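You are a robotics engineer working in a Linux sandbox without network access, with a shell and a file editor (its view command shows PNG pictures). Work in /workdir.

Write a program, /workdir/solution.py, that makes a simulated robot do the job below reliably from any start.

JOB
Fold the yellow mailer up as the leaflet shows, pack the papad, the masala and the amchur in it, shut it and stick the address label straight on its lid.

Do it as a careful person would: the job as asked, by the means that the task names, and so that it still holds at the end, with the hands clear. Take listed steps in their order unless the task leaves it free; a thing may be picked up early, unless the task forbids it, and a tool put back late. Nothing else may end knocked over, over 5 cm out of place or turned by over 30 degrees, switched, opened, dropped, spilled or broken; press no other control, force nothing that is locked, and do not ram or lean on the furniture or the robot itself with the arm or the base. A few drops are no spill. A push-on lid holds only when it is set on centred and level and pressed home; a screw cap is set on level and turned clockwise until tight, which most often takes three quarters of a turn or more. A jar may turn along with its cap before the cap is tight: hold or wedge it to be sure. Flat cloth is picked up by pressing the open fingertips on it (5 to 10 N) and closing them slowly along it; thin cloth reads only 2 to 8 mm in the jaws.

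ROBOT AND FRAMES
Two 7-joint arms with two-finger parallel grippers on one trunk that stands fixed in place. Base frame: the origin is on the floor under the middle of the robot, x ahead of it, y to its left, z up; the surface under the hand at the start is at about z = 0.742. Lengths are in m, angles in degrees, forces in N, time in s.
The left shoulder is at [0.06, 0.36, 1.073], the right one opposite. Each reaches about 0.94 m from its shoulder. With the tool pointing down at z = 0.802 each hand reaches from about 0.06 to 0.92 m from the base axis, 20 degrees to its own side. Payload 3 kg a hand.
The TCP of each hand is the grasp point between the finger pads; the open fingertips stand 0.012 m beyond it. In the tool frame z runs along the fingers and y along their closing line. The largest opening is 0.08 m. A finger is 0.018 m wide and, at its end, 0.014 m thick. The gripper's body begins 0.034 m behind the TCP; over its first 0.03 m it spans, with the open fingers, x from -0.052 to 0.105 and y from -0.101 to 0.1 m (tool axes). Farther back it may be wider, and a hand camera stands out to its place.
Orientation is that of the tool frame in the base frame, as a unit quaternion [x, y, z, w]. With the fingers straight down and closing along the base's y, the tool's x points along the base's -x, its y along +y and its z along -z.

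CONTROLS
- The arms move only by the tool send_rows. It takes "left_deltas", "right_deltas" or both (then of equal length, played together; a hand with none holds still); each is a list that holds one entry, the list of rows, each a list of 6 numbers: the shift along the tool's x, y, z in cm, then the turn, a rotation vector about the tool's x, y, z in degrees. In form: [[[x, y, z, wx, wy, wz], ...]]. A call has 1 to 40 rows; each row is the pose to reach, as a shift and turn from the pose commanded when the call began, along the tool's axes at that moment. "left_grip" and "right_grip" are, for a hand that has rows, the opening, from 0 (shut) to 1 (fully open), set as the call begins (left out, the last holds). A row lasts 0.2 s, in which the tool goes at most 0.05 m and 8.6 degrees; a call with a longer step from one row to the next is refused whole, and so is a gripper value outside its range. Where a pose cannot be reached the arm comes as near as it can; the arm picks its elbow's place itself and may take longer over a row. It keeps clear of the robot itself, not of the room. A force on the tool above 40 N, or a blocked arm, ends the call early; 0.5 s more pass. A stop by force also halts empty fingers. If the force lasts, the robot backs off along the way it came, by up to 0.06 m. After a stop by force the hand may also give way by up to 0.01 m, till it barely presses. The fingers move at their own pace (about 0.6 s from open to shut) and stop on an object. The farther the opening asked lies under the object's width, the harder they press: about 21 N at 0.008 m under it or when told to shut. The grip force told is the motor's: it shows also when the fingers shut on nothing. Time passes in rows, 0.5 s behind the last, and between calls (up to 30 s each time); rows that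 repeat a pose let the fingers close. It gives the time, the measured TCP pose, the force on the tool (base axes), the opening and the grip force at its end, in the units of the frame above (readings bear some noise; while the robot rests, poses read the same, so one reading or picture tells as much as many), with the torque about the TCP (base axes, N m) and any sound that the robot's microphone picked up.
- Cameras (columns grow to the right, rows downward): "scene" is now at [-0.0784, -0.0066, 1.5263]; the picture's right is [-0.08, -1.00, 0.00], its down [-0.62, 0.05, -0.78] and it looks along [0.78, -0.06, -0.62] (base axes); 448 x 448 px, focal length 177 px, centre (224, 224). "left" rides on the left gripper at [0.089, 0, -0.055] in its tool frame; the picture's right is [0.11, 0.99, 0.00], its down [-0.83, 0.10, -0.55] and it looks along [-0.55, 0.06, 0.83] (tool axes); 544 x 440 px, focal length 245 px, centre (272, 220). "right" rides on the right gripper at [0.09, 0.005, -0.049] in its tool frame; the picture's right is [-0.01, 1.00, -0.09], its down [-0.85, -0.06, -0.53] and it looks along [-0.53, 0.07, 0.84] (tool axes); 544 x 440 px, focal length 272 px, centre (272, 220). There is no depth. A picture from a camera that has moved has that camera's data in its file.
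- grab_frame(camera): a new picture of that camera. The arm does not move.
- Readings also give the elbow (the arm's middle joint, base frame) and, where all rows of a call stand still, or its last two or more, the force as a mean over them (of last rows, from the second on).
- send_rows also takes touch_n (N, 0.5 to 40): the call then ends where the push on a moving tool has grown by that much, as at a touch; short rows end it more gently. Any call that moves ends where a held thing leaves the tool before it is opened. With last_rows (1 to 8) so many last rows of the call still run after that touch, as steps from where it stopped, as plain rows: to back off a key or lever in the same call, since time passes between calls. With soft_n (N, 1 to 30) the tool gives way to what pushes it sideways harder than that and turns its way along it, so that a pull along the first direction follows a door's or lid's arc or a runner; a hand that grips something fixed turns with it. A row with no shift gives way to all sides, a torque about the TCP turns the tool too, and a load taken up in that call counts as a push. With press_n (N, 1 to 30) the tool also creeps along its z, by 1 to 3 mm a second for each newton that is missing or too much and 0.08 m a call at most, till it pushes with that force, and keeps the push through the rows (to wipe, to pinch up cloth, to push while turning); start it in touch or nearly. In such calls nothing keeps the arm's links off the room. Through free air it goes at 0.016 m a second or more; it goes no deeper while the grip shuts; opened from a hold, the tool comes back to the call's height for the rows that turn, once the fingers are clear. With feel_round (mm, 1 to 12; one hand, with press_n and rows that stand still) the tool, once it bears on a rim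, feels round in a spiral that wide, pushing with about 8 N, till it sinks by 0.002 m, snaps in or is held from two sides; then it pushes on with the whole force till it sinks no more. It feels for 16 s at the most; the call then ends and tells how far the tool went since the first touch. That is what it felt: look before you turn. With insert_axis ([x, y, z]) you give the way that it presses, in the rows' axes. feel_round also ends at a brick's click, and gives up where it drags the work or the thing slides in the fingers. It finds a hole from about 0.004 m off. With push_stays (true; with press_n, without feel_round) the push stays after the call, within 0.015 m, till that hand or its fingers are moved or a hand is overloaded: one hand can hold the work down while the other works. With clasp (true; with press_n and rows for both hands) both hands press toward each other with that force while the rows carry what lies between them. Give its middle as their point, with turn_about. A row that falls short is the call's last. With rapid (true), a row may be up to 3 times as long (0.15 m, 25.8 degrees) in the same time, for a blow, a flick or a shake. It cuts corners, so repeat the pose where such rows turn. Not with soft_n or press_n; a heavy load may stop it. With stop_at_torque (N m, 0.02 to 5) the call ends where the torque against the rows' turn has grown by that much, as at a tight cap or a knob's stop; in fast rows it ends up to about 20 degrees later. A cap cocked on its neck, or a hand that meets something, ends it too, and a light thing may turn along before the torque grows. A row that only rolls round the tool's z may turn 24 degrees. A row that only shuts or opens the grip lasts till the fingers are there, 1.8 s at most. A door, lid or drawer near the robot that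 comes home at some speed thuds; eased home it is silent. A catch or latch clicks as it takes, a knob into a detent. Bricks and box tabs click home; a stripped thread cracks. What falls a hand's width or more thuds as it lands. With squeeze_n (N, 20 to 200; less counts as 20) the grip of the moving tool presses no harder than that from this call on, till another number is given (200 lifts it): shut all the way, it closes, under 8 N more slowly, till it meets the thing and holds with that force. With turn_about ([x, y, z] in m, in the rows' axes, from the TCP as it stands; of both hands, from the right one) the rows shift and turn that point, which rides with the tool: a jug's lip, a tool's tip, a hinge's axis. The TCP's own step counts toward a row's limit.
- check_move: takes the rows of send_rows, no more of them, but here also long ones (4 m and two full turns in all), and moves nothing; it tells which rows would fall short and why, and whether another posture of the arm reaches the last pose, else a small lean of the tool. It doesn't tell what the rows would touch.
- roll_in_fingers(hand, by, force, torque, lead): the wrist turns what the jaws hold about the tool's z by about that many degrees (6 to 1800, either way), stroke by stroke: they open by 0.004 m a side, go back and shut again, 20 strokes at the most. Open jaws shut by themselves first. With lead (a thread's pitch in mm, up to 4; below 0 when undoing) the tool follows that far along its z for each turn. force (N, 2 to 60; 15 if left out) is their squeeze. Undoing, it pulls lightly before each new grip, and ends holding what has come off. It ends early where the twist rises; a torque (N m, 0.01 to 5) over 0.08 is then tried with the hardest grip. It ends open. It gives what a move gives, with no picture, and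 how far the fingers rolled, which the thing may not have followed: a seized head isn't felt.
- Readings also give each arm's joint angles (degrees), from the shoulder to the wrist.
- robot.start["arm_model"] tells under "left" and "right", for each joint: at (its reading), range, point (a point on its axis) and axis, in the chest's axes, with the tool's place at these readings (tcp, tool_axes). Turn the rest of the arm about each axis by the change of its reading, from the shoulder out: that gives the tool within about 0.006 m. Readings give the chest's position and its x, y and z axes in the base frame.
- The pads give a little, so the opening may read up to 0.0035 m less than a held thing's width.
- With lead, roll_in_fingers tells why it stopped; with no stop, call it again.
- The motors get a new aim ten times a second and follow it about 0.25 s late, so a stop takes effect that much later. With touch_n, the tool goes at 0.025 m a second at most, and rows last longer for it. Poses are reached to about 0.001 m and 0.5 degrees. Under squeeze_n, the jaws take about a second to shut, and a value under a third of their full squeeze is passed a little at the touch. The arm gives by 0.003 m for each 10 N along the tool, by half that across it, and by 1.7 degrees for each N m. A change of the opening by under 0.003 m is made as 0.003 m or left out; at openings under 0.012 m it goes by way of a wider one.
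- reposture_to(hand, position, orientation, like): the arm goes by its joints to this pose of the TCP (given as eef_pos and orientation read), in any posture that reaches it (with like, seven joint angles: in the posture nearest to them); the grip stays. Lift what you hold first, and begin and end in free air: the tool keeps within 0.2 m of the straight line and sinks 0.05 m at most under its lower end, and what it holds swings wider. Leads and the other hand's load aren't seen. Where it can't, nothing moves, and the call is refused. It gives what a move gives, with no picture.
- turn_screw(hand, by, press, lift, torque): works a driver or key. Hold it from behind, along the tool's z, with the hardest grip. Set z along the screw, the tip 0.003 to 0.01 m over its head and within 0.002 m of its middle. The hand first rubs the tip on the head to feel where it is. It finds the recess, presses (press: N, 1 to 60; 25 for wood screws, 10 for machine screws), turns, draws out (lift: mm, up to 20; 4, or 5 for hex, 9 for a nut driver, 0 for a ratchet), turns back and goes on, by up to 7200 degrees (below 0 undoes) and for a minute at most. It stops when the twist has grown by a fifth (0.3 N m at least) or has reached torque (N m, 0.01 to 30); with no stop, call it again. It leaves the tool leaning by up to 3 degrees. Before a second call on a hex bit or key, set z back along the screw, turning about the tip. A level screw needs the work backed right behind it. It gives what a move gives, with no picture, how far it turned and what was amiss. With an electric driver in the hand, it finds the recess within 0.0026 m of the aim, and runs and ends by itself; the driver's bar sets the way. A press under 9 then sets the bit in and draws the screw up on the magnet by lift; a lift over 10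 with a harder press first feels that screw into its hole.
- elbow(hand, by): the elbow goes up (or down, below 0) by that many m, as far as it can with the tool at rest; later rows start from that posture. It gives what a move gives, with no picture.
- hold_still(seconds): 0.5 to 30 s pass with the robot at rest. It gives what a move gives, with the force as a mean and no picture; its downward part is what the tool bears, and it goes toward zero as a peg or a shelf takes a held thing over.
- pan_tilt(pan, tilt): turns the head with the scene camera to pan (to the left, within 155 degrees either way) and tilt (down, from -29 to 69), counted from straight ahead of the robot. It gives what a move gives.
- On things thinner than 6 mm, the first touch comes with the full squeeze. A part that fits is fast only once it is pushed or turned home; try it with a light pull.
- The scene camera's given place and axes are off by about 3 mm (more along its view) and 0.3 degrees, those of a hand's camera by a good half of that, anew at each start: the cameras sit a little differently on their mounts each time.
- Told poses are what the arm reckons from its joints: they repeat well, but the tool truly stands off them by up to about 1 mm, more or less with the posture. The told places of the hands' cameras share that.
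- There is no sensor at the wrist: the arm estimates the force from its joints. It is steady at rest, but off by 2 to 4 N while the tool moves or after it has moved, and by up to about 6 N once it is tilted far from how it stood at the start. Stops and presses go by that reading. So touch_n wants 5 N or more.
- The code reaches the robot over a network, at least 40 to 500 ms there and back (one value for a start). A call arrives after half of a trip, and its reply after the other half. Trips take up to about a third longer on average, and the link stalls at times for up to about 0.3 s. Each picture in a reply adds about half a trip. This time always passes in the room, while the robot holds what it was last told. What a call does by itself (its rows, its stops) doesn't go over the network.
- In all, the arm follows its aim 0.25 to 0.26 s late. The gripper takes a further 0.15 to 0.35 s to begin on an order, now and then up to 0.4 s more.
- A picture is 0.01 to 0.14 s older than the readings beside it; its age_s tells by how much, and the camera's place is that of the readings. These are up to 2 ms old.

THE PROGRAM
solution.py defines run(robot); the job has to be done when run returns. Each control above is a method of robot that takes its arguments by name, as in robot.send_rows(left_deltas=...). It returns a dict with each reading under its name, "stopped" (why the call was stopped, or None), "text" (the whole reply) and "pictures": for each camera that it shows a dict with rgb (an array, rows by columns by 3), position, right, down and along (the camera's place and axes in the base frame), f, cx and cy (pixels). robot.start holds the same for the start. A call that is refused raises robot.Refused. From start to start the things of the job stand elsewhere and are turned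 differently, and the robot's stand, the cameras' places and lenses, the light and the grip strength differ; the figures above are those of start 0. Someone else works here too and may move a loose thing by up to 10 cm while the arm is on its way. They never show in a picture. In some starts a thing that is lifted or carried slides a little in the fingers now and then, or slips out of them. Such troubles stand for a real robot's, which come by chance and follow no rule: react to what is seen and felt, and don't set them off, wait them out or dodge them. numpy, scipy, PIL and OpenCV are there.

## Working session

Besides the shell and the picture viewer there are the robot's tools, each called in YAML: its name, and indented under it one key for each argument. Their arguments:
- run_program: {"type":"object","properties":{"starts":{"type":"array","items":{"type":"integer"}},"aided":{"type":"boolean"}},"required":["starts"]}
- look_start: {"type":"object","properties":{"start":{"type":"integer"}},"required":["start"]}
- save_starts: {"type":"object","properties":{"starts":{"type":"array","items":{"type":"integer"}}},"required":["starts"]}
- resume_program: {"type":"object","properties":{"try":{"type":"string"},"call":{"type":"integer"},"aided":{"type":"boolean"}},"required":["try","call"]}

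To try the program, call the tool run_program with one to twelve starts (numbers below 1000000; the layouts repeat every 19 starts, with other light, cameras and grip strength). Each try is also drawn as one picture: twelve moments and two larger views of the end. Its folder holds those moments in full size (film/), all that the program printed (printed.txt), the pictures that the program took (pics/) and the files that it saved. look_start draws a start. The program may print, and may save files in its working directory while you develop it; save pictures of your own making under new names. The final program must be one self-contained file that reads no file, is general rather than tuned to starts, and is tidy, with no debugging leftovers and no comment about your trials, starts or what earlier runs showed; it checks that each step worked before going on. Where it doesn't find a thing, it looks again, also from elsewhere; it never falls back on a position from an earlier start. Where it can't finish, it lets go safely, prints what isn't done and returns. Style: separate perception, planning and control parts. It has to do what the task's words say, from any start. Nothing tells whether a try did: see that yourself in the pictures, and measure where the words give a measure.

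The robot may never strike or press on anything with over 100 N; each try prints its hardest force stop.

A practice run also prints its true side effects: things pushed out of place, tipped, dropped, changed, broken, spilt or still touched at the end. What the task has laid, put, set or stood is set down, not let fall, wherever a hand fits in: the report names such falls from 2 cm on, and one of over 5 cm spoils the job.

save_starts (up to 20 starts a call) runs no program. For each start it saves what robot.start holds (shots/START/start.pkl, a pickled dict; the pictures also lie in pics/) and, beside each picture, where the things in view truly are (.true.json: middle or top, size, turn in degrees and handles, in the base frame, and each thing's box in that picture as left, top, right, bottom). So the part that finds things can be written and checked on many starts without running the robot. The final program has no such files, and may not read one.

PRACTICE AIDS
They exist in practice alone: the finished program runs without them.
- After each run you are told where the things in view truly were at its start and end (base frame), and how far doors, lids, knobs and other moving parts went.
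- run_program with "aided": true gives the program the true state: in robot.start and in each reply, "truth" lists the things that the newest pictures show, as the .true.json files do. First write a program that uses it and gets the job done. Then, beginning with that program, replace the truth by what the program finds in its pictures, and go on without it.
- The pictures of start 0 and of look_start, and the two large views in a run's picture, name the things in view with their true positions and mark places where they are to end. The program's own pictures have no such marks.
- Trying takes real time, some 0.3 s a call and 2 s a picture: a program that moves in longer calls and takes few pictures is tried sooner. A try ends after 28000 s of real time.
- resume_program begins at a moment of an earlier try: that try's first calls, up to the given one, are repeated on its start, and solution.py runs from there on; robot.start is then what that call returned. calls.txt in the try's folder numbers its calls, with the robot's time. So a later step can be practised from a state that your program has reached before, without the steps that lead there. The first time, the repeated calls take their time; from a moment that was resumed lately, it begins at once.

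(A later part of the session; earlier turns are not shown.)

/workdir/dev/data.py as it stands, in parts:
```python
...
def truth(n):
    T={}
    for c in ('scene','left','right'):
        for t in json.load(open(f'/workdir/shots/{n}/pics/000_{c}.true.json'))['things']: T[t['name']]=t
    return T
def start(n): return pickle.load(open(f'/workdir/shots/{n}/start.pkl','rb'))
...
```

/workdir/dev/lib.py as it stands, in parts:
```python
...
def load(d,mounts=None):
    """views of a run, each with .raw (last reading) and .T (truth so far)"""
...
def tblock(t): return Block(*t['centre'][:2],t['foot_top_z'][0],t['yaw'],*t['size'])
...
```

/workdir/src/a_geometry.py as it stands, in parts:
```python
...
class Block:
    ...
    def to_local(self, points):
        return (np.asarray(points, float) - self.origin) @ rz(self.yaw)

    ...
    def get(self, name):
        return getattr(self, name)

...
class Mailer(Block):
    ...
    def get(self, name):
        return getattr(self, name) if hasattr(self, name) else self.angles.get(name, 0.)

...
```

View /workdir/tmp/a.png

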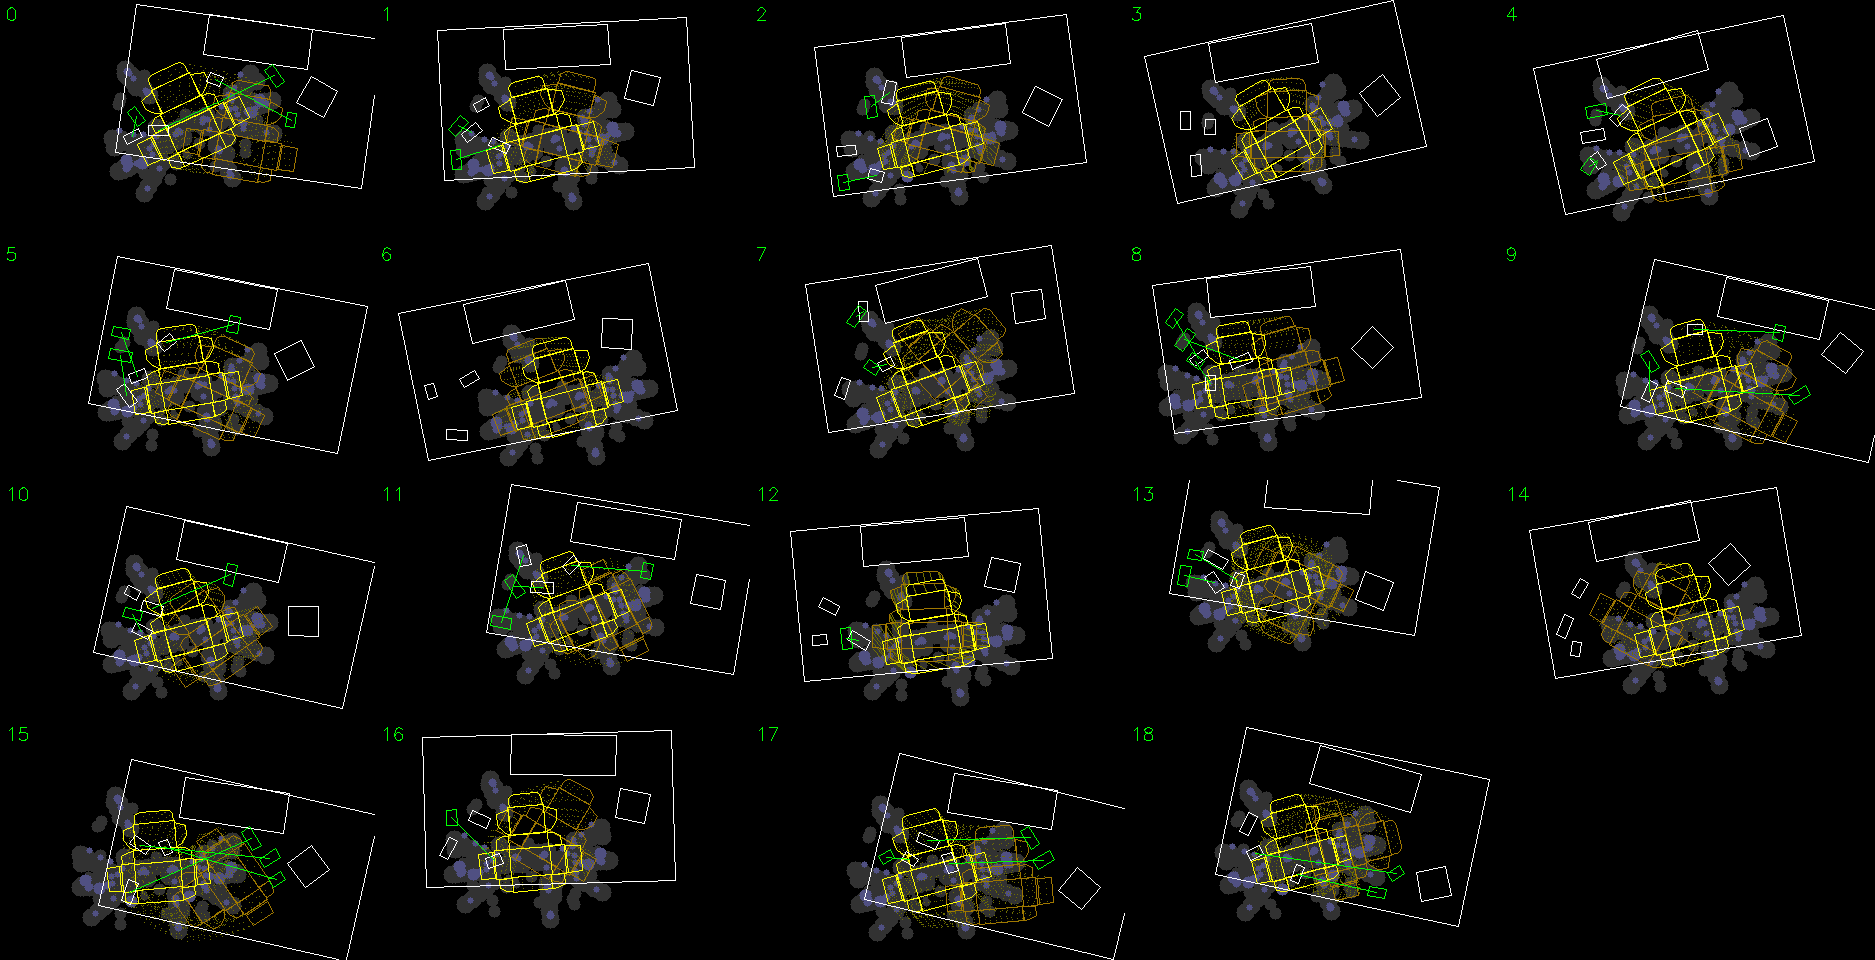

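```bash
cd /workdir && cat src/b_fit.py src/c_room.py
```

```text
# ======================================================================================
# Perception
# ======================================================================================

MOUNT_SPREAD = np.array([0.002, 0.002, 0.003, 0.2, 0.2, 0.2])   # how far a camera may sit off its told place


class View:
    """A picture with its camera; `mount` corrects the camera's told place, `robot` are balls that hide things."""

    def __init__(self, camera, picture, mount=None, robot=None):
        self.camera = camera
        self.rgb = cv2.GaussianBlur(np.asarray(picture['rgb'], np.float32), (0, 0), 0.6)
        self.focal = picture['f']
        self.centre = np.array([picture['cx'], picture['cy']]) - 0.5
        self.told = np.array(picture['position']), np.array([picture[key] for key in ('right', 'down', 'along')])
        self.mount = np.zeros(6) if mount is None else mount
        self.robot = np.zeros((0, 4)) if robot is None else robot

    @property
    def eye(self):
        return self.told[0] + self.mount[:3] @ self.told[1]

    def pixels(self, points, nudge=0):
        mount = self.mount + nudge
        seen = ((points - self.told[0]) @ self.told[1].T - mount[:3]) @ turn(mount[3:])
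        return self.centre + self.focal * seen[..., :2] / np.maximum(seen[..., 2:], 1e-3)

    def shows(self, points):
        """Which points lie in the picture and not behind the robot."""
        at = self.pixels(points)
        clear = np.all((at > 3) & (at < np.array(self.rgb.shape[1::-1]) - 4), -1)
        rays, far = unit(points - self.eye), np.linalg.norm(points - self.eye, axis=-1)
        for ball in self.robot:
            middle = ball[:3] - self.eye
            if np.linalg.norm(middle) > ball[3] + 0.02:
                along = rays @ middle
                clear &= (along < 0) | (along > far) | (middle @ middle - along ** 2 > ball[3] ** 2)
        return clear

    def sample(self, at):
        at = np.clip(at, -9, 9999).astype(np.float32)
        rows = at.reshape(-1, at.shape[-2], 2)
        if not rows.size:
            return np.zeros(at.shape[:-1] + (3,))
        colours = cv2.remap(self.rgb, rows, None, cv2.INTER_LINEAR, borderMode=cv2.BORDER_REPLICATE)
        return colours.reshape(at.shape[:-1] + (3,))

    def colours(self, points):
        return self.sample(self.pixels(points))


def plane_grid(low, high, cell):
    axes = [np.arange(a, b, cell) for a, b in zip(low, high)]
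    return np.stack(np.meshgrid(*axes, indexing='ij'), -1)


def slab_corners(model):
    """The corners of all slabs: first those of one face, then those of the other."""
    slabs = model.slabs().values()
    return np.vstack([outline + side * half for side in (1, -1) for outline, half in slabs])


def first_hit(slabs, eye, points):
    """For each slab and point, where the ray from the eye meets the slab (1 is at the point)."""
    rays, hits = points - eye, []
    for outline, half in slabs:
        sides = rays @ np.cross(outline - eye, np.roll(outline, -1, 0) - eye).T
        reach = (outline[0] - eye) @ half / (rays @ half + 1e-15)
        hits.append(np.where((np.all(sides > 0, -1) | np.all(sides < 0, -1)) & (reach > 0), reach, np.inf))
    return np.array(hits)


class Contour:
    """Points along the edges of a model that one view shows."""

    def __init__(self, model, view, spacing, only=None):
        self.view = view
        names, slabs = np.array(list(model.slabs())), list(model.slabs().values())
        sizes = [len(outline) for outline, _ in slabs]
        middle = np.vstack([outline for outline, _ in slabs])
        follower = np.concatenate([np.roll(np.arange(n), -1) + at - n for n, at in zip(sizes, np.cumsum(sizes))])
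        counts = (np.linalg.norm(middle[follower] - middle, axis=1) / spacing).astype(int)
        start = np.repeat(np.arange(len(middle)), counts)
        end, slab = follower[start], np.repeat(np.arange(len(slabs)), sizes)[start]
        share = np.concatenate([(np.arange(n) + 0.5) / max(n, 1) for n in counts])[:, None]
        half = np.array([half for _, half in slabs])[slab]
        along = unit(middle[end] - middle[start])
        points = middle[start] + share * (middle[end] - middle[start])
        to_eye = unit(view.eye - points)
        facing = np.sum(unit(half) * to_eye, 1)
        side = np.sign(facing)
        points = points + side[:, None] * half
        beyond = points + 0.004 * unit(np.cross(along, to_eye)) * side[:, None]
        hits = first_hit(slabs, view.eye, beyond)
        hits[slab, np.arange(len(slab))] = np.inf
        keep = view.shows(points) & np.isinf(hits.min(0)) & (np.abs(facing) > 0.12)
        if only is not None:
            keep &= np.isin(names[slab], only)
        other_face = len(middle) * (side < 0)
        self.start, self.end = (start + other_face)[keep], (end + other_face)[keep]
        self.share, self.facing, self.names = share[keep], side[keep, None], names[slab][keep]

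    def pixels(self, corners, nudge=0, further=0):
        return self.view.pixels(corners[self.start] + (self.share + further) * (corners[self.end] - corners[self.start]),
                                nudge)

    def match(self, corners, tone, reach):
        """Looks across each edge point for a drop in tone. Returns pixels, normals, offsets and weights."""
        at = self.pixels(corners)
        along = unit(self.pixels(corners, further=0.01) - at)
        normal = np.c_[-along[:, 1], along[:, 0]] * self.facing
        steps = np.arange(-2.5 * reach - 2, 2.5 * reach + 2.01, 0.5)
        line = at[:, None] + steps[:, None] * normal[:, None]
        colours = np.mean([self.view.sample(line + k * along[:, None]) for k in (-1.2, 0, 1.2)], 0)
        drop, steps = np.maximum(tone(self.view, colours), 0), steps[2:-2]
        peak = np.zeros_like(drop, bool)
        peak[:, 1:-1] = (drop[:, 1:-1] > drop[:, :-2]) & (drop[:, 1:-1] >= drop[:, 2:])
        before, after = np.roll(drop, 1, 1), np.roll(drop, -1, 1)
        place = steps + 0.25 * peak * (after - before) / (2 * drop - before - after + 1e-9)
        votes = peak * drop ** 3 / (1 + drop ** 3) * np.sqrt(drop / (drop.max(1, keepdims=True) + 1e-9))
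        votes = votes * np.exp(-0.5 * (place / reach) ** 2)
        return at, normal, (votes * place).sum(1) / (votes.sum(1) + 1e-9), votes.max(1)


def fit_edges(model, spreads, views, tone, reaches=(8, 5, 3, 2, 1.3, 1, 1), spacing=0.005, only=None, mounts=()):
    """Moves the values named in `spreads` till the model's edges lie on those in the views.

    The mounts of the cameras named in `mounts` are corrected too, in place.
    Returns the model and, for each slab, how well each of its visible edge points was found (0 to 1).
    """
    names, spread = list(spreads), np.array(list(spreads.values()))
    moved = np.zeros(len(names) + 6 * len(mounts))
    for reach in reaches:
        corners = slab_corners(model)
        varied = [slab_corners(model.but(**{name: model.get(name) + 0.01 * spreads[name]})) for name in names]
        normal_matrix, pull, found = np.eye(len(moved)), -moved, {}
        for view in views:
            contour = Contour(model, view, spacing, only)
            if not len(contour.start):
                continue
            at, normal, offset, weight = contour.match(corners, tone, reach)
            changed = [contour.pixels(other) for other in varied]
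            for camera in mounts:
                changed += [contour.pixels(corners, nudge * (camera == view.camera))
                            for nudge in np.diag(0.01 * MOUNT_SPREAD)]
            slope = np.sum((np.array(changed) - at) * normal, -1) / 0.01
            normal_matrix += slope * weight @ slope.T / (reach + 1) ** 2
            pull += slope * weight @ offset / (reach + 1) ** 2
            for name in set(contour.names):
                found.setdefault(name, []).extend(weight[contour.names == name])
        step = np.linalg.solve(normal_matrix, pull)
        moved += step
        model = model.but(**{name: model.get(name) + by for name, by in zip(names, step[:len(names)] * spread)})
        for camera, by in zip(mounts, step[len(names):].reshape(-1, 6)):
            next(view for view in views if view.camera == camera).mount[:] += by * MOUNT_SPREAD
    return model, found


def quality(found, least=40):
    weights = sum(found.values(), [])
    return sum(weights) / max(len(weights), least)


def falls(values):
    return values[:, :-4] - values[:, 4:]


def card_tone(rgb):
    return np.maximum(np.minimum(rgb[..., 0], rgb[..., 1]) - 0.65 * rgb[..., 2], 0) + 15


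def blank_edge(view, colours):
    tone = card_tone(colours) + 0.3 * colours[..., 1]
    return falls(tone) / (0.1 * tone.mean(1, keepdims=True))


def find_blank(view, guess, spreads):
    """Searches a view for the flat blank at any place and turn. Returns it and the quality of the match."""
    cell, half = 0.005, 64
    grid = plane_grid((0.0, -0.95), (1.3, 0.75), cell)
    points = lift(grid, guess.z + CARD)
    slope = np.stack(np.gradient(cv2.GaussianBlur(np.log(card_tone(view.colours(points))), (0, 0), 1)), -1)
    slope *= (view.shows(points) / (np.linalg.norm(slope, axis=-1) + 0.08))[..., None]
    slope = cv2.GaussianBlur(slope.astype(np.float32), (0, 0), 2)
    tries = []
    for yaw in range(0, 360, 6):
        shape = np.zeros((2 * half + 1,) * 2, np.float32)
        for outline, _ in guess.but(x=0, y=0, yaw=yaw).slabs().values():
            cv2.fillConvexPoly(shape, np.round(outline[:, 1::-1] / cell + half).astype(np.int32), 1)
        score = cv2.matchTemplate(slope, np.stack(np.gradient(shape), -1), cv2.TM_CCORR)
        row, column = np.unravel_index(score.argmax(), score.shape)
        tries.append((score.max(), *grid[row + half, column + half], wrap(yaw)))
    fits = [fit_edges(guess.but(x=x, y=y, yaw=yaw), spreads, [view], blank_edge)
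            for _, x, y, yaw in sorted(tries)[-4:]]
    return max(((model, quality(found, 200)) for model, found in fits), key=lambda fit: fit[1])


CARTONS = {'papad': (27, 0.085), 'masala': (120, 0.075), 'amchur': (7, 0.059)}      # hue, usual length
CARTON_WIDTH, CARTON_HEIGHT = 0.04, 0.0195
LABEL_SIZE = (0.05, 0.075, 0.0004)
FEEDER_SIZE = (0.12, 0.118, 0.075)
LEAFLET_SIZE = (0.42, 0.16, 0.24)


@dataclass
class Room:
    """What stays where it is. The v axis of each points away from the robot."""
    table: Block
    leaflet: Block
    feeder: Block


def mosaic(views, points, feature):
    """The mean of a feature over the views that show each point, and whether any does."""
    shown = [view.shows(points) for view in views]
    total = sum(feature(view.colours(points)) * seen for view, seen in zip(views, shown))
    count = np.sum(shown, 0)
    return (total / np.maximum(count, 1)).astype(np.float32), (count > 0).astype(np.float32)


def patch_mean(values, seen, cell, yaw, middle, size):
    """For every cell, the mean over a rectangle set off from it; and the share of that rectangle in view."""
    half = int((math.hypot(*middle) + math.hypot(*size) / 2) / cell) + 1
    near = plane_grid((-half, -half), (half + 1, half + 1), 1) * cell
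    inside = np.clip(0.5 - Block(*rz(yaw)[:2, :2] @ middle, 0, yaw, *size, 0).gap(near) / cell, 0, 1)
    kernel = (inside / inside.sum()).astype(np.float32)
    share = cv2.filter2D(seen, -1, kernel, borderType=cv2.BORDER_CONSTANT)
    return cv2.filter2D(values * seen, -1, kernel, borderType=cv2.BORDER_CONSTANT) / np.maximum(share, 1e-3), share


def best_place(grid, yaws, score):
    """The greatest score(yaw) over a grid: (score, x, y, yaw)."""
    scores = ((score(yaw), yaw) for yaw in yaws)
    return max((values.max(), *grid.reshape(-1, 2)[values.argmax()], yaw) for values, yaw in scores)


def whiteness(rgb):
    return rgb.min(-1)


def warmth(rgb):
    return (rgb[..., 0] - rgb[..., 2]) / (rgb[..., 0] + 30)


def find_table(views, blank):
    """The wooden top: its front edge and its two ends."""
    def step(frame, points, inward):
        rise, count = 0, 0
        for view in views:
            inner, outer = (frame.to_base(lift(points + side * 0.008 * np.array(inward), 0)) for side in (1, -1))
            seen = view.shows(inner) & view.shows(outer)
            rise += (np.clip(warmth(view.colours(inner)) - warmth(view.colours(outer)), -0.12, 0.12) * seen).sum(1)
            count += seen.sum(1)
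        return np.convolve(rise / np.maximum(count, points.shape[1]), np.ones(5), 'same')

    fronts, ends = plane_grid((-0.34, -0.45), (0, 0.45), 0.003)[:, ::6, ::-1], []
    scores = [(step(blank.but(yaw=yaw), fronts, (0, 1)), yaw) for yaw in np.arange(-120, -60, 0.75)]
    score, yaw = max(scores, key=lambda pair: pair[0].max())
    front, frame = fronts[score.argmax(), 0, 1], blank.but(yaw=yaw)
    for side in (-1, 1):
        points = plane_grid((0.28, front + 0.02), (0.75, front + 0.35), 0.003)[:, ::4] * (side, 1)
        ends.append(points[step(frame, points, (-side, 0)).argmax(), 0, 0])
    return Block(*frame.to_base((np.mean(ends), front + 0.3, 0)), yaw, ends[1] - ends[0], 0.6, 0)


def find_leaflet(views, table):
    """The leaflet and its stand, by the line where its white foot meets the table."""
    cell, (length, depth, _) = 0.005, LEAFLET_SIZE
    grid = plane_grid((-0.5, -0.05), (0.5, 0.28), cell)
    white, seen = mosaic(views, table.to_base(lift(grid, 0)), lambda rgb: np.log(whiteness(rgb) + 30))

    def score(yaw):
        paper, wood = (patch_mean(white, seen, cell, yaw, (0, v), (length, 0.016)) for v in (0.01, -0.01))
        return (paper[0] - wood[0]) * np.minimum(paper[1], wood[1])

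    _, u, v, yaw = best_place(grid, range(-24, 25, 2), score)
    return Block(*table.to_base((u, v, 0) + rz(yaw) @ (0, depth / 2, 0)), table.yaw + yaw, *LEAFLET_SIZE)


def label_edge(view, colours):
    return falls(whiteness(colours)) / 15


def find_label(views, table):
    """The white label on its dark feeder. Returns it and the quality of the match."""
    cell, z = 0.004, table.z + FEEDER_SIZE[2]
    grid = plane_grid((-0.6, -0.4), (0.6, 0.35), cell)
    points = table.to_base(lift(grid, FEEDER_SIZE[2]))
    white, seen = mosaic(views, points, lambda rgb: np.log(whiteness(rgb) + 30))
    dark, _ = mosaic(views, points, lambda rgb: np.log(np.maximum(2 * rgb[..., 0] - rgb[..., 2], 0) + 30))

    def score(yaw):
        paper, share = patch_mean(white, seen, cell, yaw, (0, 0), LABEL_SIZE[:2])
        around = [patch_mean(dark, seen, cell, yaw, *part) for part in (
            ((0, 0.068), (0.11, 0.055)), ((-0.042, 0.02), (0.028, 0.05)), ((0.042, 0.02), (0.028, 0.05)))]
        return (paper - np.max([mean for mean, _ in around], 0)) * share * np.min([part for _, part in around], 0)

    _, u, v, yaw = best_place(grid, range(0, 360, 8), score)
    label = Block(*table.to_base((u, v, 0))[:2], z, wrap(table.yaw + yaw), *LABEL_SIZE)
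    label, found = fit_edges(label, dict(x=0.01, y=0.01, yaw=8), views, label_edge, (4, 3, 2, 1.3, 1), 0.003)
    return label, quality(found)


def feeder_under(label):
    return Block(*label.to_base((0, 0.045, -FEEDER_SIZE[2])), label.yaw, *FEEDER_SIZE)


def hue_of(rgb):
    """Hue and saturation."""
    hsv = cv2.cvtColor(np.float32(rgb).reshape(1, -1, 3), cv2.COLOR_RGB2HSV).reshape(np.shape(rgb))
    return hsv[..., 0], hsv[..., 1]


def carton_colour(view, carton):
    spots = [(u * carton.length, v * carton.width, carton.height) for u in (-.33, -.28, .28, .33) for v in (-.36, .36)]
    return np.median(view.colours(carton.to_base(spots)), 0)


def fit_carton(views, carton):
    """Fits a carton's top face, which is of one colour but for its white name strip."""
    def edge(view, colours):
        paint = carton_colour(view, carton)
        white = whiteness(view.colours(carton.to_base(np.linspace((-.02, -.005, 0), (.02, .005, 0)) + UP * carton.height)))
        unlike = np.linalg.norm(colours - paint, axis=-1) / np.linalg.norm(paint)
        inside = np.maximum(np.exp(-unlike / 0.6), 1.5 * whiteness(colours) / white.max() - 0.3)
        sharp = np.linalg.norm(falls(colours), axis=-1) / (0.08 * np.linalg.norm(paint))
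        before = np.pad(inside, ((0, 0), (2, 0)), 'edge')[:, :-6]
        after = np.pad(inside, ((0, 0), (0, 2)), 'edge')[:, 6:]
        return sharp * np.clip((np.minimum(before, 0.9) - after) / 0.1, 0, 1)

    spreads = dict(x=0.008, y=0.008, yaw=8, length=0.008, width=0.003)
    carton, found = fit_edges(carton, spreads, views, edge, (5, 3, 2, 1.3, 1), 0.002)
    return carton, quality(found)


def find_cartons(views, table, obstacles=(), middle=None, reach=0.16, floor=0.):
    """Cartons that lie flat, on the whole table or round a place: name -> Block."""
    cell = 0.002
    if middle is None:
        grid = plane_grid(table.corners().min(0)[:2], table.corners().max(0)[:2], cell)
    else:
        grid = plane_grid(middle[:2] - reach, middle[:2] + reach, cell)
    points = lift(grid, table.z + floor + CARTON_HEIGHT)
    white, seen = mosaic(views, points, whiteness)
    yaws, ridges = range(0, 180, 10), []
    for yaw in yaws:
        strip, *sides = (patch_mean(white, seen, cell, yaw, (0, v), (0.07, 0.011)) for v in (0, -0.014, 0.014))
        ridges.append(np.min([(strip[0] - mean) * share for mean, share in sides], 0) * strip[1])
    ridge = np.max(ridges, 0) * (table.gap(grid) < 0)
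    for obstacle in obstacles:
        ridge *= obstacle.gap(grid) > 0.015
    matches = []
    for _ in range(6):
        at = np.unravel_index(ridge.argmax(), ridge.shape)
        if ridge[at] < 20:
            break
        strength = min(ridge[at] / 50, 1)
        guess = Block(*grid[at], table.z + floor, yaws[np.argmax(np.array(ridges)[:, at[0], at[1]])], 0.06,
                      CARTON_WIDTH, CARTON_HEIGHT)
        ridge *= guess.gap(grid) > 0.018
        showing = [view for view in views if view.shows(guess.corners(CARTON_HEIGHT)).sum() > 2]
        if not showing:
            continue
        hue, saturation = hue_of(np.mean([carton_colour(view, guess) for view in showing], 0))
        for name, (usual_hue, length) in CARTONS.items():
            miss = abs(wrap(hue - usual_hue)) / (40 if name == 'masala' else 20)
            if miss < 1 and saturation > 0.3:
                carton, fit = fit_carton(showing, guess.but(length=length))
                score = fit * strength - 0.3 * miss ** 2 - 0.2 * ((carton.length - length) / 0.015) ** 2
                matches.append((score, name, carton))
    cartons = {}
    for score, name, carton in sorted(matches, key=lambda match: -match[0]):
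        if score > 0.25 and name not in cartons and all(other.gap(carton.origin) > 0 for other in cartons.values()):
            cartons[name] = carton
    return cartons
```

```bash
cd /workdir && cat dev/kin.py dev/data.py; sed -n 1,57p dev/dry.py | cut -c1-220; ls tmp/*.py; grep -l "cal.pkl','wb\|room.pkl','wb" tmp/*.py
```

```text
import pickle, numpy as np, math
from scipy.spatial.transform import Rotation as Rot
from base import ori, to_q, rz, TIP
AM = pickle.load(open('/workdir/shots/0/start.pkl','rb'))['arm_model']
def rod(a,t):
    K=np.array([[0,-a[2],a[1]],[a[2],0,-a[0]],[-a[1],a[0],0]]); return np.eye(3)+math.sin(t)*K+(1-math.cos(t))*K@K
def fk(h,j):
    m=AM[h]; R=np.eye(3); t=np.array([0,0,1.0731]); pts=[];axs=[]
    for i in range(7):
        p=np.array(m['point'][i]);a=np.array(m['axis'][i]);a/=np.linalg.norm(a)
        pts.append(R@p+t);axs.append(R@a)
        Ri=rod(a,math.radians(j[i]-m['at'][i])); t=t+R@(p-Ri@p); R=R@Ri
    return R@np.array(m['tcp'])+t, R@np.array(m['tool_axes']).T, np.array(pts), np.array(axs)
def ik(h,j,p,R,it=12,w=np.ones(7),j0=None,k=0):
    j=np.array(j,float); rg=np.array(AM[h]['range'])
    for _ in range(it):
        P,Q,pts,axs=fk(h,j)
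        e=np.r_[p-P,Rot.from_matrix(R@Q.T).as_rotvec()]
        if np.abs(e).max()<2e-4: break
        J=np.vstack([np.cross(axs,P-pts).T,axs.T])*w
        Ji=J.T@np.linalg.inv(J@J.T+1e-4*np.eye(6))
        d=w*(Ji@e)
        if k: d+=(np.eye(7)-Ji@J)@np.radians(j0-j)*k
        j=np.clip(j+np.degrees(d)*min(1,0.3/np.abs(d).max()),rg[:,0],rg[:,1])
    return j, np.abs(e).max()

def grid(lo,hi,s=0.01):
    g=np.stack(np.meshgrid(*[np.linspace(a,b,max(1,int(math.ceil((b-a)/s))+1)) for a,b in zip(lo,hi)],indexing='ij'),-1).reshape(-1,3)
    on=(np.isclose(g,lo)|np.isclose(g,hi)).any(1); return g[on]
def seg(a,b,n=8): return np.linspace(a,b,n)
HANDP={'body':(grid([-0.012,-0.090,-0.10],[0.012,0.090,-0.044]),0.010),
 'belly':(grid([-0.012,-0.075,-0.085],[0.012,0.075,-0.075]),0.014),
 'box':(grid([-0.052,-0.017,-0.082],[-0.03,0.017,-0.044]),0.0),
 'cam':(np.array([[0.094,0,-0.063]]),0.02),
 'brk':(seg([0.03,0,-0.09],[0.09,0,-0.065]),0.007),
 'l7':(seg([0,0,-0.13],[0,0,-0.2]),0.045),
 'pilot':(seg([0,0,-0.135],[-0.035,-0.035,-0.128]),0.022)}
def fingers(w):
    o=[]
    for s in (1,-1):
        f=np.vstack([grid([-0.009,0,-0.005],[0.009,0.014,0.0127],0.005),grid([-0.01,0.012,-0.034],[0.01,0.026,-0.02],0.005),grid([-0.0095,0.012,-0.013],[0.0095,0.02,-0.012],0.005)])
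        f[:,1]=(f[:,1]+w/2)*s; o.append(f)
    return np.vstack(o)
def parts(h,j,w=None):
    p,R,pts,axs=fk(h,j)
    o={k:(v@R.T+p,r) for k,(v,r) in HANDP.items()}
    top=p-R[:,2]*0.207
    o['l6']=(np.vstack([seg(top-R[:,2]*0.01,pts[5])]),0.05)
    f=axs[4]*np.sign(axs[4]@(pts[5]-pts[3]))
    o['l5']=(seg(pts[5]-f*0.36,pts[5]-f*0.22),0.055)
    for nm,sg in (('l5a',SG[h]),):
        o[nm]=(np.vstack([seg(pts[5]+sg*axs[5]*0.075-f*0.0,pts[5]+sg*axs[5]*0.06-f*0.2)]),0.035)
        o[nm+'h']=(seg(pts[5],pts[5]+sg*axs[5]*0.075),0.052)
    o['l5m']=(seg(pts[5]-f*0.22,pts[5]),0.052)
    if w is not None: o['fing']=(fingers(w)@R.T+p,0)
    return o
SG={'left':-1,'right':-1}
from scipy.spatial.distance import cdist
def pairs(A,B): return {(a,b):cdist(A[a][0],B[b][0]).min()-A[a][1]-B[b][1] for a in A for b in B}
import json,pickle,glob,os,numpy as np,cv2
HS=dict(enumerate([63,64,54,56,64,58,60,62,56,59,61,55,54,55,59,53,57,58,53]))
def truth(n):
    T={}
    for c in ('scene','left','right'):
        for t in json.load(open(f'/workdir/shots/{n}/pics/000_{c}.true.json'))['things']: T[t['name']]=t
    return T
def start(n): return pickle.load(open(f'/workdir/shots/{n}/start.pkl','rb'))
def pic(f):
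    j=json.load(open(f[:-4]+'.json')); j={k:(np.array(v) if isinstance(v,list) else v) for k,v in j.items()}
    j['rgb']=cv2.imread(f)[:,:,::-1].copy(); return j
def ortho(p,z,x0=0.2,x1=1.2,y0=-0.8,y1=0.7,res=0.003):
    X,Y=np.meshgrid(np.arange(x1,x0,-res),np.arange(y1,y0,-res),indexing='ij')
    D=np.stack([X,Y,np.full_like(X,z)],-1)-p['position']; d=np.maximum(D@p['along'],1e-3)
    return cv2.remap(p['rgb'],(p['cx']-0.5+p['f']*(D@p['right'])/d).astype('f'),(p['cy']-0.5+p['f']*(D@p['down'])/d).astype('f'),cv2.INTER_LINEAR)
"""dry run: python3 dev/dry.py START [raw.jsonl index]"""
import sys, pickle, json, os, numpy as np, importlib.util
sys.path.insert(0,'/workdir/dev')
from scipy.spatial.transform import Rotation as Rot
import kin
class Fake:
    class Refused(Exception): pass
    def __init__(s, n, raw=None):
        s.start = pickle.load(open(f'/workdir/shots/{n}/start.pkl','rb'))
        s.start['truth'] = json.load(open(f'/workdir/shots/{n}/pics/000_scene.true.json'))['things']
        if raw: s.start.update(raw)
        s.j = {h: np.array(s.start[h+'_joint angles']) for h in ('left','right')}
        s.p = {h: (np.array(s.start[h+'_eef_pos']), Rot.from_quat(s.start[h+'_orientation']).as_matrix()) for h in s.j}
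        s.w = {h: s.start[h+'_gripper_width'] for h in s.j}; s.n = 0; s.t = 0
    def reply(s):
        r = dict(stopped=None, text='', truth=s.start['truth'], time=s.t)
        for h in s.j:
            r.update({h+'_eef_pos': list(s.p[h][0]), h+'_orientation': list(Rot.from_matrix(s.p[h][1]).as_quat()), h+'_force':[0,0,0], h+'_ft_torque':[0,0,0], h+'_gripper_width': s.w[h], h+'_finger_force': 0, h+'_joint a
        return r
    def hold_still(s, seconds): s.t += seconds; return s.reply()
    def grab_frame(s, camera): return dict(pictures=s.start['pictures'], truth=s.start['truth'])
    def send_rows(s, **a):
        s.n += 1
        hs = [h for h in s.j if h+'_deltas' in a]; p0 = dict(s.p); best=(9,''); bad=set(); near={}
        for h in hs: s.w[h] = a.get(h+'_grip', s.w[h]/0.08)*0.08
        N=len(a[hs[0]+'_deltas'][0]); s.t += N*0.2+0.8
        for i in range(N):
            for h in hs:
                row = np.array(a[h+'_deltas'][0][i]); p,R = p0[h]
                s.p[h] = (p+R@row[:3]/100, R@Rot.from_rotvec(np.radians(row[3:])).as_matrix())
                j, e = kin.ik(h, s.j[h], *s.p[h], it=30)
                if e>0.002: bad.add(h+' unreachable')
                else: s.j[h]=j
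                rg=np.array(kin.AM[h]['range']); m=np.minimum(s.j[h]-rg[:,0],rg[:,1]-s.j[h])
                if m.min()<6: bad.add(f'{h} j{m.argmin()+1}')
            if hasattr(getattr(s,'bot',None),'H') and (i%2==0 or i==N-1):
                import clear,types; m=types.SimpleNamespace(**s.env); b=s.bot
                for h in hs:
                    for k,d in clear.dist(m,b,m.to_q(*s.p[h],0),s.w[h],b.A).items():
                        if d<0.004 and (k[0][0]!='f' or k[1] in ('lid','flap','wing+','wing-','back')) and d<near.get((h[0],)+k,(1,))[0]: near[(h[0],)+k]=(d,i)
            if i%3==0 or i==N-1:
                d = kin.pairs(kin.parts('left',s.j['left'],s.w['left']), kin.parts('right',s.j['right'],s.w['right']))
                k=min(d,key=d.get); best=min(best,(d[k],f'{k} row {i}/{N}'))
        if os.environ.get('J') and s.n%int(os.environ['J'])==0: print(s.n,*[(s.j[h].round().astype(int).tolist(),round(kin.fk(h,s.j[h])[2][3][2],2)) for h in s.j])
        bad|={f"{'/'.join(k)} {d*1000:.0f}@{i};" for k,(d,i) in near.items()}
        if best[0]<0.018 or bad:
            f=sys._getframe(2)
            while f.f_code.co_name in ('go','move'): f=f.f_back
            print(f'call {s.n} {f.f_code.co_name}+{f.f_lineno-f.f_code.co_firstlineno}: {best[0]*1000:.0f} {best[1]}', *bad)
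        return s.reply()
if __name__=='__main__':
    raw=None
    if len(sys.argv)>2:
        rs=[json.loads(l) for l in open(sys.argv[2]+'/raw.jsonl')]; raw=rs[int(sys.argv[3])]
    spec=importlib.util.spec_from_file_location('sol','/workdir/solution.py'); m=importlib.util.module_from_spec(spec); spec.loader.exec_module(m)
    os.makedirs('/workdir/tmp/dry',exist_ok=True); os.chdir('/workdir/tmp/dry'); os.system('rm -f log.txt raw.jsonl')
    r=Fake(int(sys.argv[1]),raw); m.run(r); print('time',round(r.t), 'calls', r.n)
tmp/g.py
tmp/k.py
tmp/lay.py
tmp/opt_ear.py
tmp/opt_ear2.py
tmp/opt_ear3.py
tmp/rec_x.py
tmp/scan.py
tmp/t.py
tmp/t.py
```

```bash
cd /workdir; cat tmp/t.py | cut -c1-260; grep -l "mounts=" tmp/*.py dev/*.py; python3 - <<'E'
import pickle
s=pickle.load(open('/workdir/shots/0/start.pkl','rb')); print(s.keys()); print(s['arm_model']['right'])
E
tail -3 runs/063_start*/log.txt | head -20; ls runs | tail -5
```

```text
exec(open('/workdir/dev/lib.py').read())
ims=[]; out={}
for n in range(19):
    m,V=surveyed(n); t=time.time()
    tb=find_table(V[:2],m); lf=find_leaflet(V[:3],tb); lb,q=find_label(V[:2],tb); fd=feeder_under(lb); C=find_cartons(V[:2],tb,[lf,fd])
    T=V[-1].T; e=lambda a,b: f"{np.linalg.norm((a.origin-b.origin)[:2])*1000:.1f}/{wrap(a.yaw-b.yaw,180):.0f}/{(a.length-b.length)*1000:.0f}/{(a.width-b.width)*1000:.0f}"
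    t=time.time()-t
    C2={k:find_cartons([v],tb,[lf,fd],tblock(T[k]).origin).get(k) for v,k in zip(V[6:9],CARTONS)}
    print(n,f'{t:.0f}s tb{tb.length:.2f} lab {q:.2f}',e(lb,tblock(T['address label'])),'|',*[e(C[k],tblock(T[k])) if k in C else 'MISS' for k in CARTONS],'|',*[e(C2[k],tblock(T[k])) if C2[k] else 'MISS' for k in CARTONS])
    p=V[2]; im=np.ascontiguousarray(p.colours(lift(plane_grid((0.2,-0.8),(1.2,0.7),0.004),m.z))[::-1,::-1,::-1]).astype('u1')
    for b in (tb,lf,fd,*C.values()): P=b.corners(); cv2.polylines(im,[np.int32(np.c_[(0.7-P[:,1])/0.004,(1.2-P[:,0])/0.004])],True,(255,255,0),1)
    ims.append(im); out[n]=[vars(b) for b in (tb,lf,fd,lb)]
pickle.dump(out,open('tmp/room.pkl','wb')); sheet(ims,5)
dev/lib.py
dict_keys(['stopped', 'text', 'time', 'left_eef_pos', 'left_orientation', 'left_force', 'left_ft_torque', 'left_gripper_width', 'left_finger_force', 'left_joint angles', 'left_elbow', 'right_eef_pos', 'right_orientation', 'right_force', 'right_ft_torque', 'right_gripper_width', 'right_finger_force', 'right_joint angles', 'right_elbow', 'chest position', 'chest axes', 'head pan, tilt', 'pictures', 'arm_model'])
{'at': [-2.85, -6.27, 0.85, 133.64, 0.13, 52.64, -2.06], 'range': [[-164.0, 164.0], [-99.0, 99.0], [-164.0, 164.0], [6.0, 174.0], [-164.0, 164.0], [-33.0, 179.0], [-209.0, 119.0]], 'point': [[0.06, -0.36, 0.0], [0.06, -0.36, 0.0], [0.0255, -0.3583, 0.3141], [0.1075, -0.3611, 0.3231], [0.4625, -0.3738, 0.1556], [0.4625, -0.3738, 0.1556], [0.5505, -0.377, 0.0486]], 'axis': [[0.0, 0.0, 1.0], [0.0497, 0.9988, 0.0], [-0.1091, 0.0054, 0.994], [0.0349, 0.9994, -0.0016], [0.7942, -0.0287, -0.6069], [0.0363, 0.9993, 0.0002], [-0.0001, 0.0002, -1.0]], 'slides': [False, False, False, False, False, False, False], 'tcp': [0.5504, -0.3769, -0.0514], 'tool_axes':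 [[-1.0, 0.0003, 0.0001], [0.0003, 1.0, 0.0002], [-0.0001, 0.0002, -1.0]]}
063_start14
063_start15
063_start16
063_start17
063_start18tail: option used in invalid context -- 3
```

```bash
cd /workdir && cat > tmp/u.py <<'E'
exec(open('/workdir/dev/lib.py').read())
for n in range(19):
    T=truth(n); m=T['yellow mailer']; l=T['address label']; k=[k for k in T if 'feed' in k or 'disp' in k]; f=T[k[0]]
    lb=tblock(l)
    print(n,round(l['centre'][2]-m['foot_top_z'][0],4),l['size'],round(l['yaw']),np.round(l['centre'][:2],2),f['size'],lb.to_local(f['centre']).round(4)[:2],'| W-papad',round(m['size'][1]-T['papad']['size'][0],4),'L-sum',round(m['size'][0]-sum(T[c]['size'][1] for c in CARTONS),4))
E
python3 tmp/u.py; grep -h "in hand\|grip" runs/055_start3/log.txt | cut -c1-150; python3 - <<'E'
import json
for l in open('/workdir/runs/055_start3/raw.jsonl'):
    r=json.loads(l)
    if r.get('stopped'): print(r['stopped'][:200])
print([ (t['name'],t.get('now')) for t in r['truth']])
E
```

```text
[3] grip l:-417.7,-48.2,7.9 F0.7,-0.6,1.3 w38 M0,0,1 y0 t0 | b=89 f=91 li? lo? lt? l=2 rfe=90 ri=86 ro=90 rt=94
papad in hand [-8.  0. 12.] 21.0
[12] grip l:-444.6,136.0,8.9 F0.6,-1.2,1.8 w36 M0,0,1 y0 t0 | b=89 f=91 li? lo? lt? l=2 rfe=90 ri=86 ro=90 rt=94
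masala in hand [-8.  1. 12.] 19.6
[23] grip l:-348.2,100.9,10.2 F-0.4,0.8,1.6 w40 M0,0,1 y-1 t0 | b? f? li=96 lo=90 lt=84 l? rfe=90 ri=86 ro=90 rt=94
amchur in hand [-8.  1. 14.] 19.7
stopped in row 3 (right hand): the held thing left the tool; the commanded pose is now the measured one
stopped in row 1 (right hand): the force on the tool passed its limit at 40 N (the readings are from after the stop); the commanded pose is now the measured one
[('yellow mailer', None), ('papad', None), ('yellow mailer inside', None), ('masala', None), ('amchur', None), ('address label', None), ('yellow mailer lid', 76.3), ('yellow mailer tuck flap', 99.9), ('yellow mailer front wall', 90.4), ('yellow mailer right wall top', 93.2), ('yellow mailer left wall top', 93.1), ('yellow mailer right lid wing', 88.4), ('yellow mailer left lid wing', 88.4), ('yellow mailer back wall', 89.8), ('yellow mailer right inner wall', 86.1), ('yellow mailer right outer wall', 89.5)]Traceback (most recent call last):
  File "/workdir/tmp/u.py", line 3, in <module>
    T=truth(n); m=T['yellow mailer']; l=T['address label']; k=[k for k in T if 'feed' in k or 'disp' in k]; f=T[k[0]]
                                                                                                                ~^^^
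IndexError: list index out of range
```

```bash
cd /workdir && cat > tmp/u.py <<'E'
exec(open('/workdir/dev/lib.py').read())
print(list(truth(0)))
for n in range(19):
    T=truth(n); m=T['yellow mailer']; l=T.get('address label')
    if l: print(n,round(l['centre'][2]-m['foot_top_z'][0],4),l['size'][:2],round(l['yaw']),np.round(l['centre'][:2],2),'|',[round(m['size'][1]-T['papad']['size'][0],4),round(m['size'][0]-sum(T[c]['size'][1] for c in CARTONS),4)] if all(c in T for c in CARTONS) else '')
E
python3 tmp/u.py
```

```text
['yellow mailer', 'papad', 'yellow mailer inside', 'masala', 'amchur', 'address label', 'yellow mailer right back ear', 'yellow mailer right outer wall', 'yellow mailer right wall top', 'yellow mailer right inner wall', 'yellow mailer back wall', 'yellow mailer right lid wing', 'yellow mailer right front ear', 'yellow mailer lid', 'yellow mailer front wall', 'yellow mailer left inner wall']
0 0.076 [0.05, 0.075] -119 [ 0.69 -0.55] | [0.021, 0.074]
1 0.076 [0.05, 0.075] -104 [ 0.72 -0.36] | [0.031, 0.062]
2 0.076 [0.05, 0.075] -117 [ 0.66 -0.45] | [0.014, 0.07]
3 0.076 [0.05, 0.075] -51 [ 0.7  -0.35] | [0.023, 0.06]
4 0.076 [0.05, 0.075] -70 [ 0.53 -0.35] | [0.016, 0.069]
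5 0.075 [0.05, 0.075] -63 [ 0.6 -0.5] | [0.02, 0.074]
6 0.076 [0.05, 0.075] -93 [ 0.7  -0.27] | [0.014, 0.074]
7 0.076 [0.05, 0.075] -82 [ 0.81 -0.42] | [0.033, 0.047]
8 0.075 [0.05, 0.075] -44 [ 0.66 -0.32] | [0.023, 0.048]
9 0.076 [0.05, 0.075] -130 [ 0.63 -0.64] | [0.027, 0.048]
10 0.075 [0.05, 0.075] -91 [ 0.51 -0.51] | [0.023, 0.053]
11 0.076 [0.05, 0.075] -101 [ 0.63 -0.62] | [0.016, 0.047]
12 0.075 [0.05, 0.075] -103 [ 0.7 -0.3] | [0.019, 0.072]
13 0.075 [0.05, 0.075] -111 [ 0.64 -0.28] | [0.014, 0.048]
14 0.075 [0.05, 0.075] -48 [ 0.75 -0.25] | [0.022, 0.066]
15 0.075 [0.05, 0.075] -143 [ 0.51 -0.5 ] | [0.02, 0.065]
16 0.075 [0.05, 0.075] -100 [ 0.73 -0.32] | [0.029, 0.039]
17 0.076 [0.05, 0.075] -130 [ 0.41 -0.59] | [0.026, 0.064]
18 0.075 [0.05, 0.075] -79 [ 0.42 -0.54] | [0.024, 0.05]
```

```bash
cd /workdir && python3 - <<'E'
import sys; sys.path.insert(0,'dev')
from data import *
for n in (3,16): 
    T=truth(n); print(T['yellow mailer inside']); print(T['yellow mailer']); print([T[c]['size'] for c in ('papad','masala','amchur')])
E
ls -t tmp/*.png | head -30; ls runs/055_start3
```

```text
{'name': 'yellow mailer inside', 'top': [0.547, 0.049, 0.74], 'size': [0.132, 0.079], 'yaw': -89.0}
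{'name': 'yellow mailer', 'centre': [0.543, 0.049, 0.739], 'size': [0.177, 0.106, 0.003], 'yaw': -89.0, 'tilt': 0, 'foot_top_z': [0.737, 0.74], 'box': [323, 69, 489, 180]}
[[0.083, 0.039, 0.019], [0.07, 0.037, 0.019], [0.062, 0.041, 0.02]]
{'name': 'yellow mailer inside', 'top': [0.624, 0.012, 0.745], 'size': [0.119, 0.085], 'yaw': -120.0}
{'name': 'yellow mailer', 'centre': [0.62, 0.014, 0.743], 'size': [0.163, 0.112, 0.003], 'yaw': -120.0, 'tilt': 0, 'foot_top_z': [0.742, 0.745], 'box': [314, 19, 469, 168]}
[[0.083, 0.039, 0.018], [0.081, 0.043, 0.019], [0.063, 0.042, 0.02]]
tmp/a.png
tmp/b.png
tmp/ov1.png
tmp/ov0.png
calls.txt
film
film.png
log.txt
pics
printed.txt
raw.jsonl
solution.py
```

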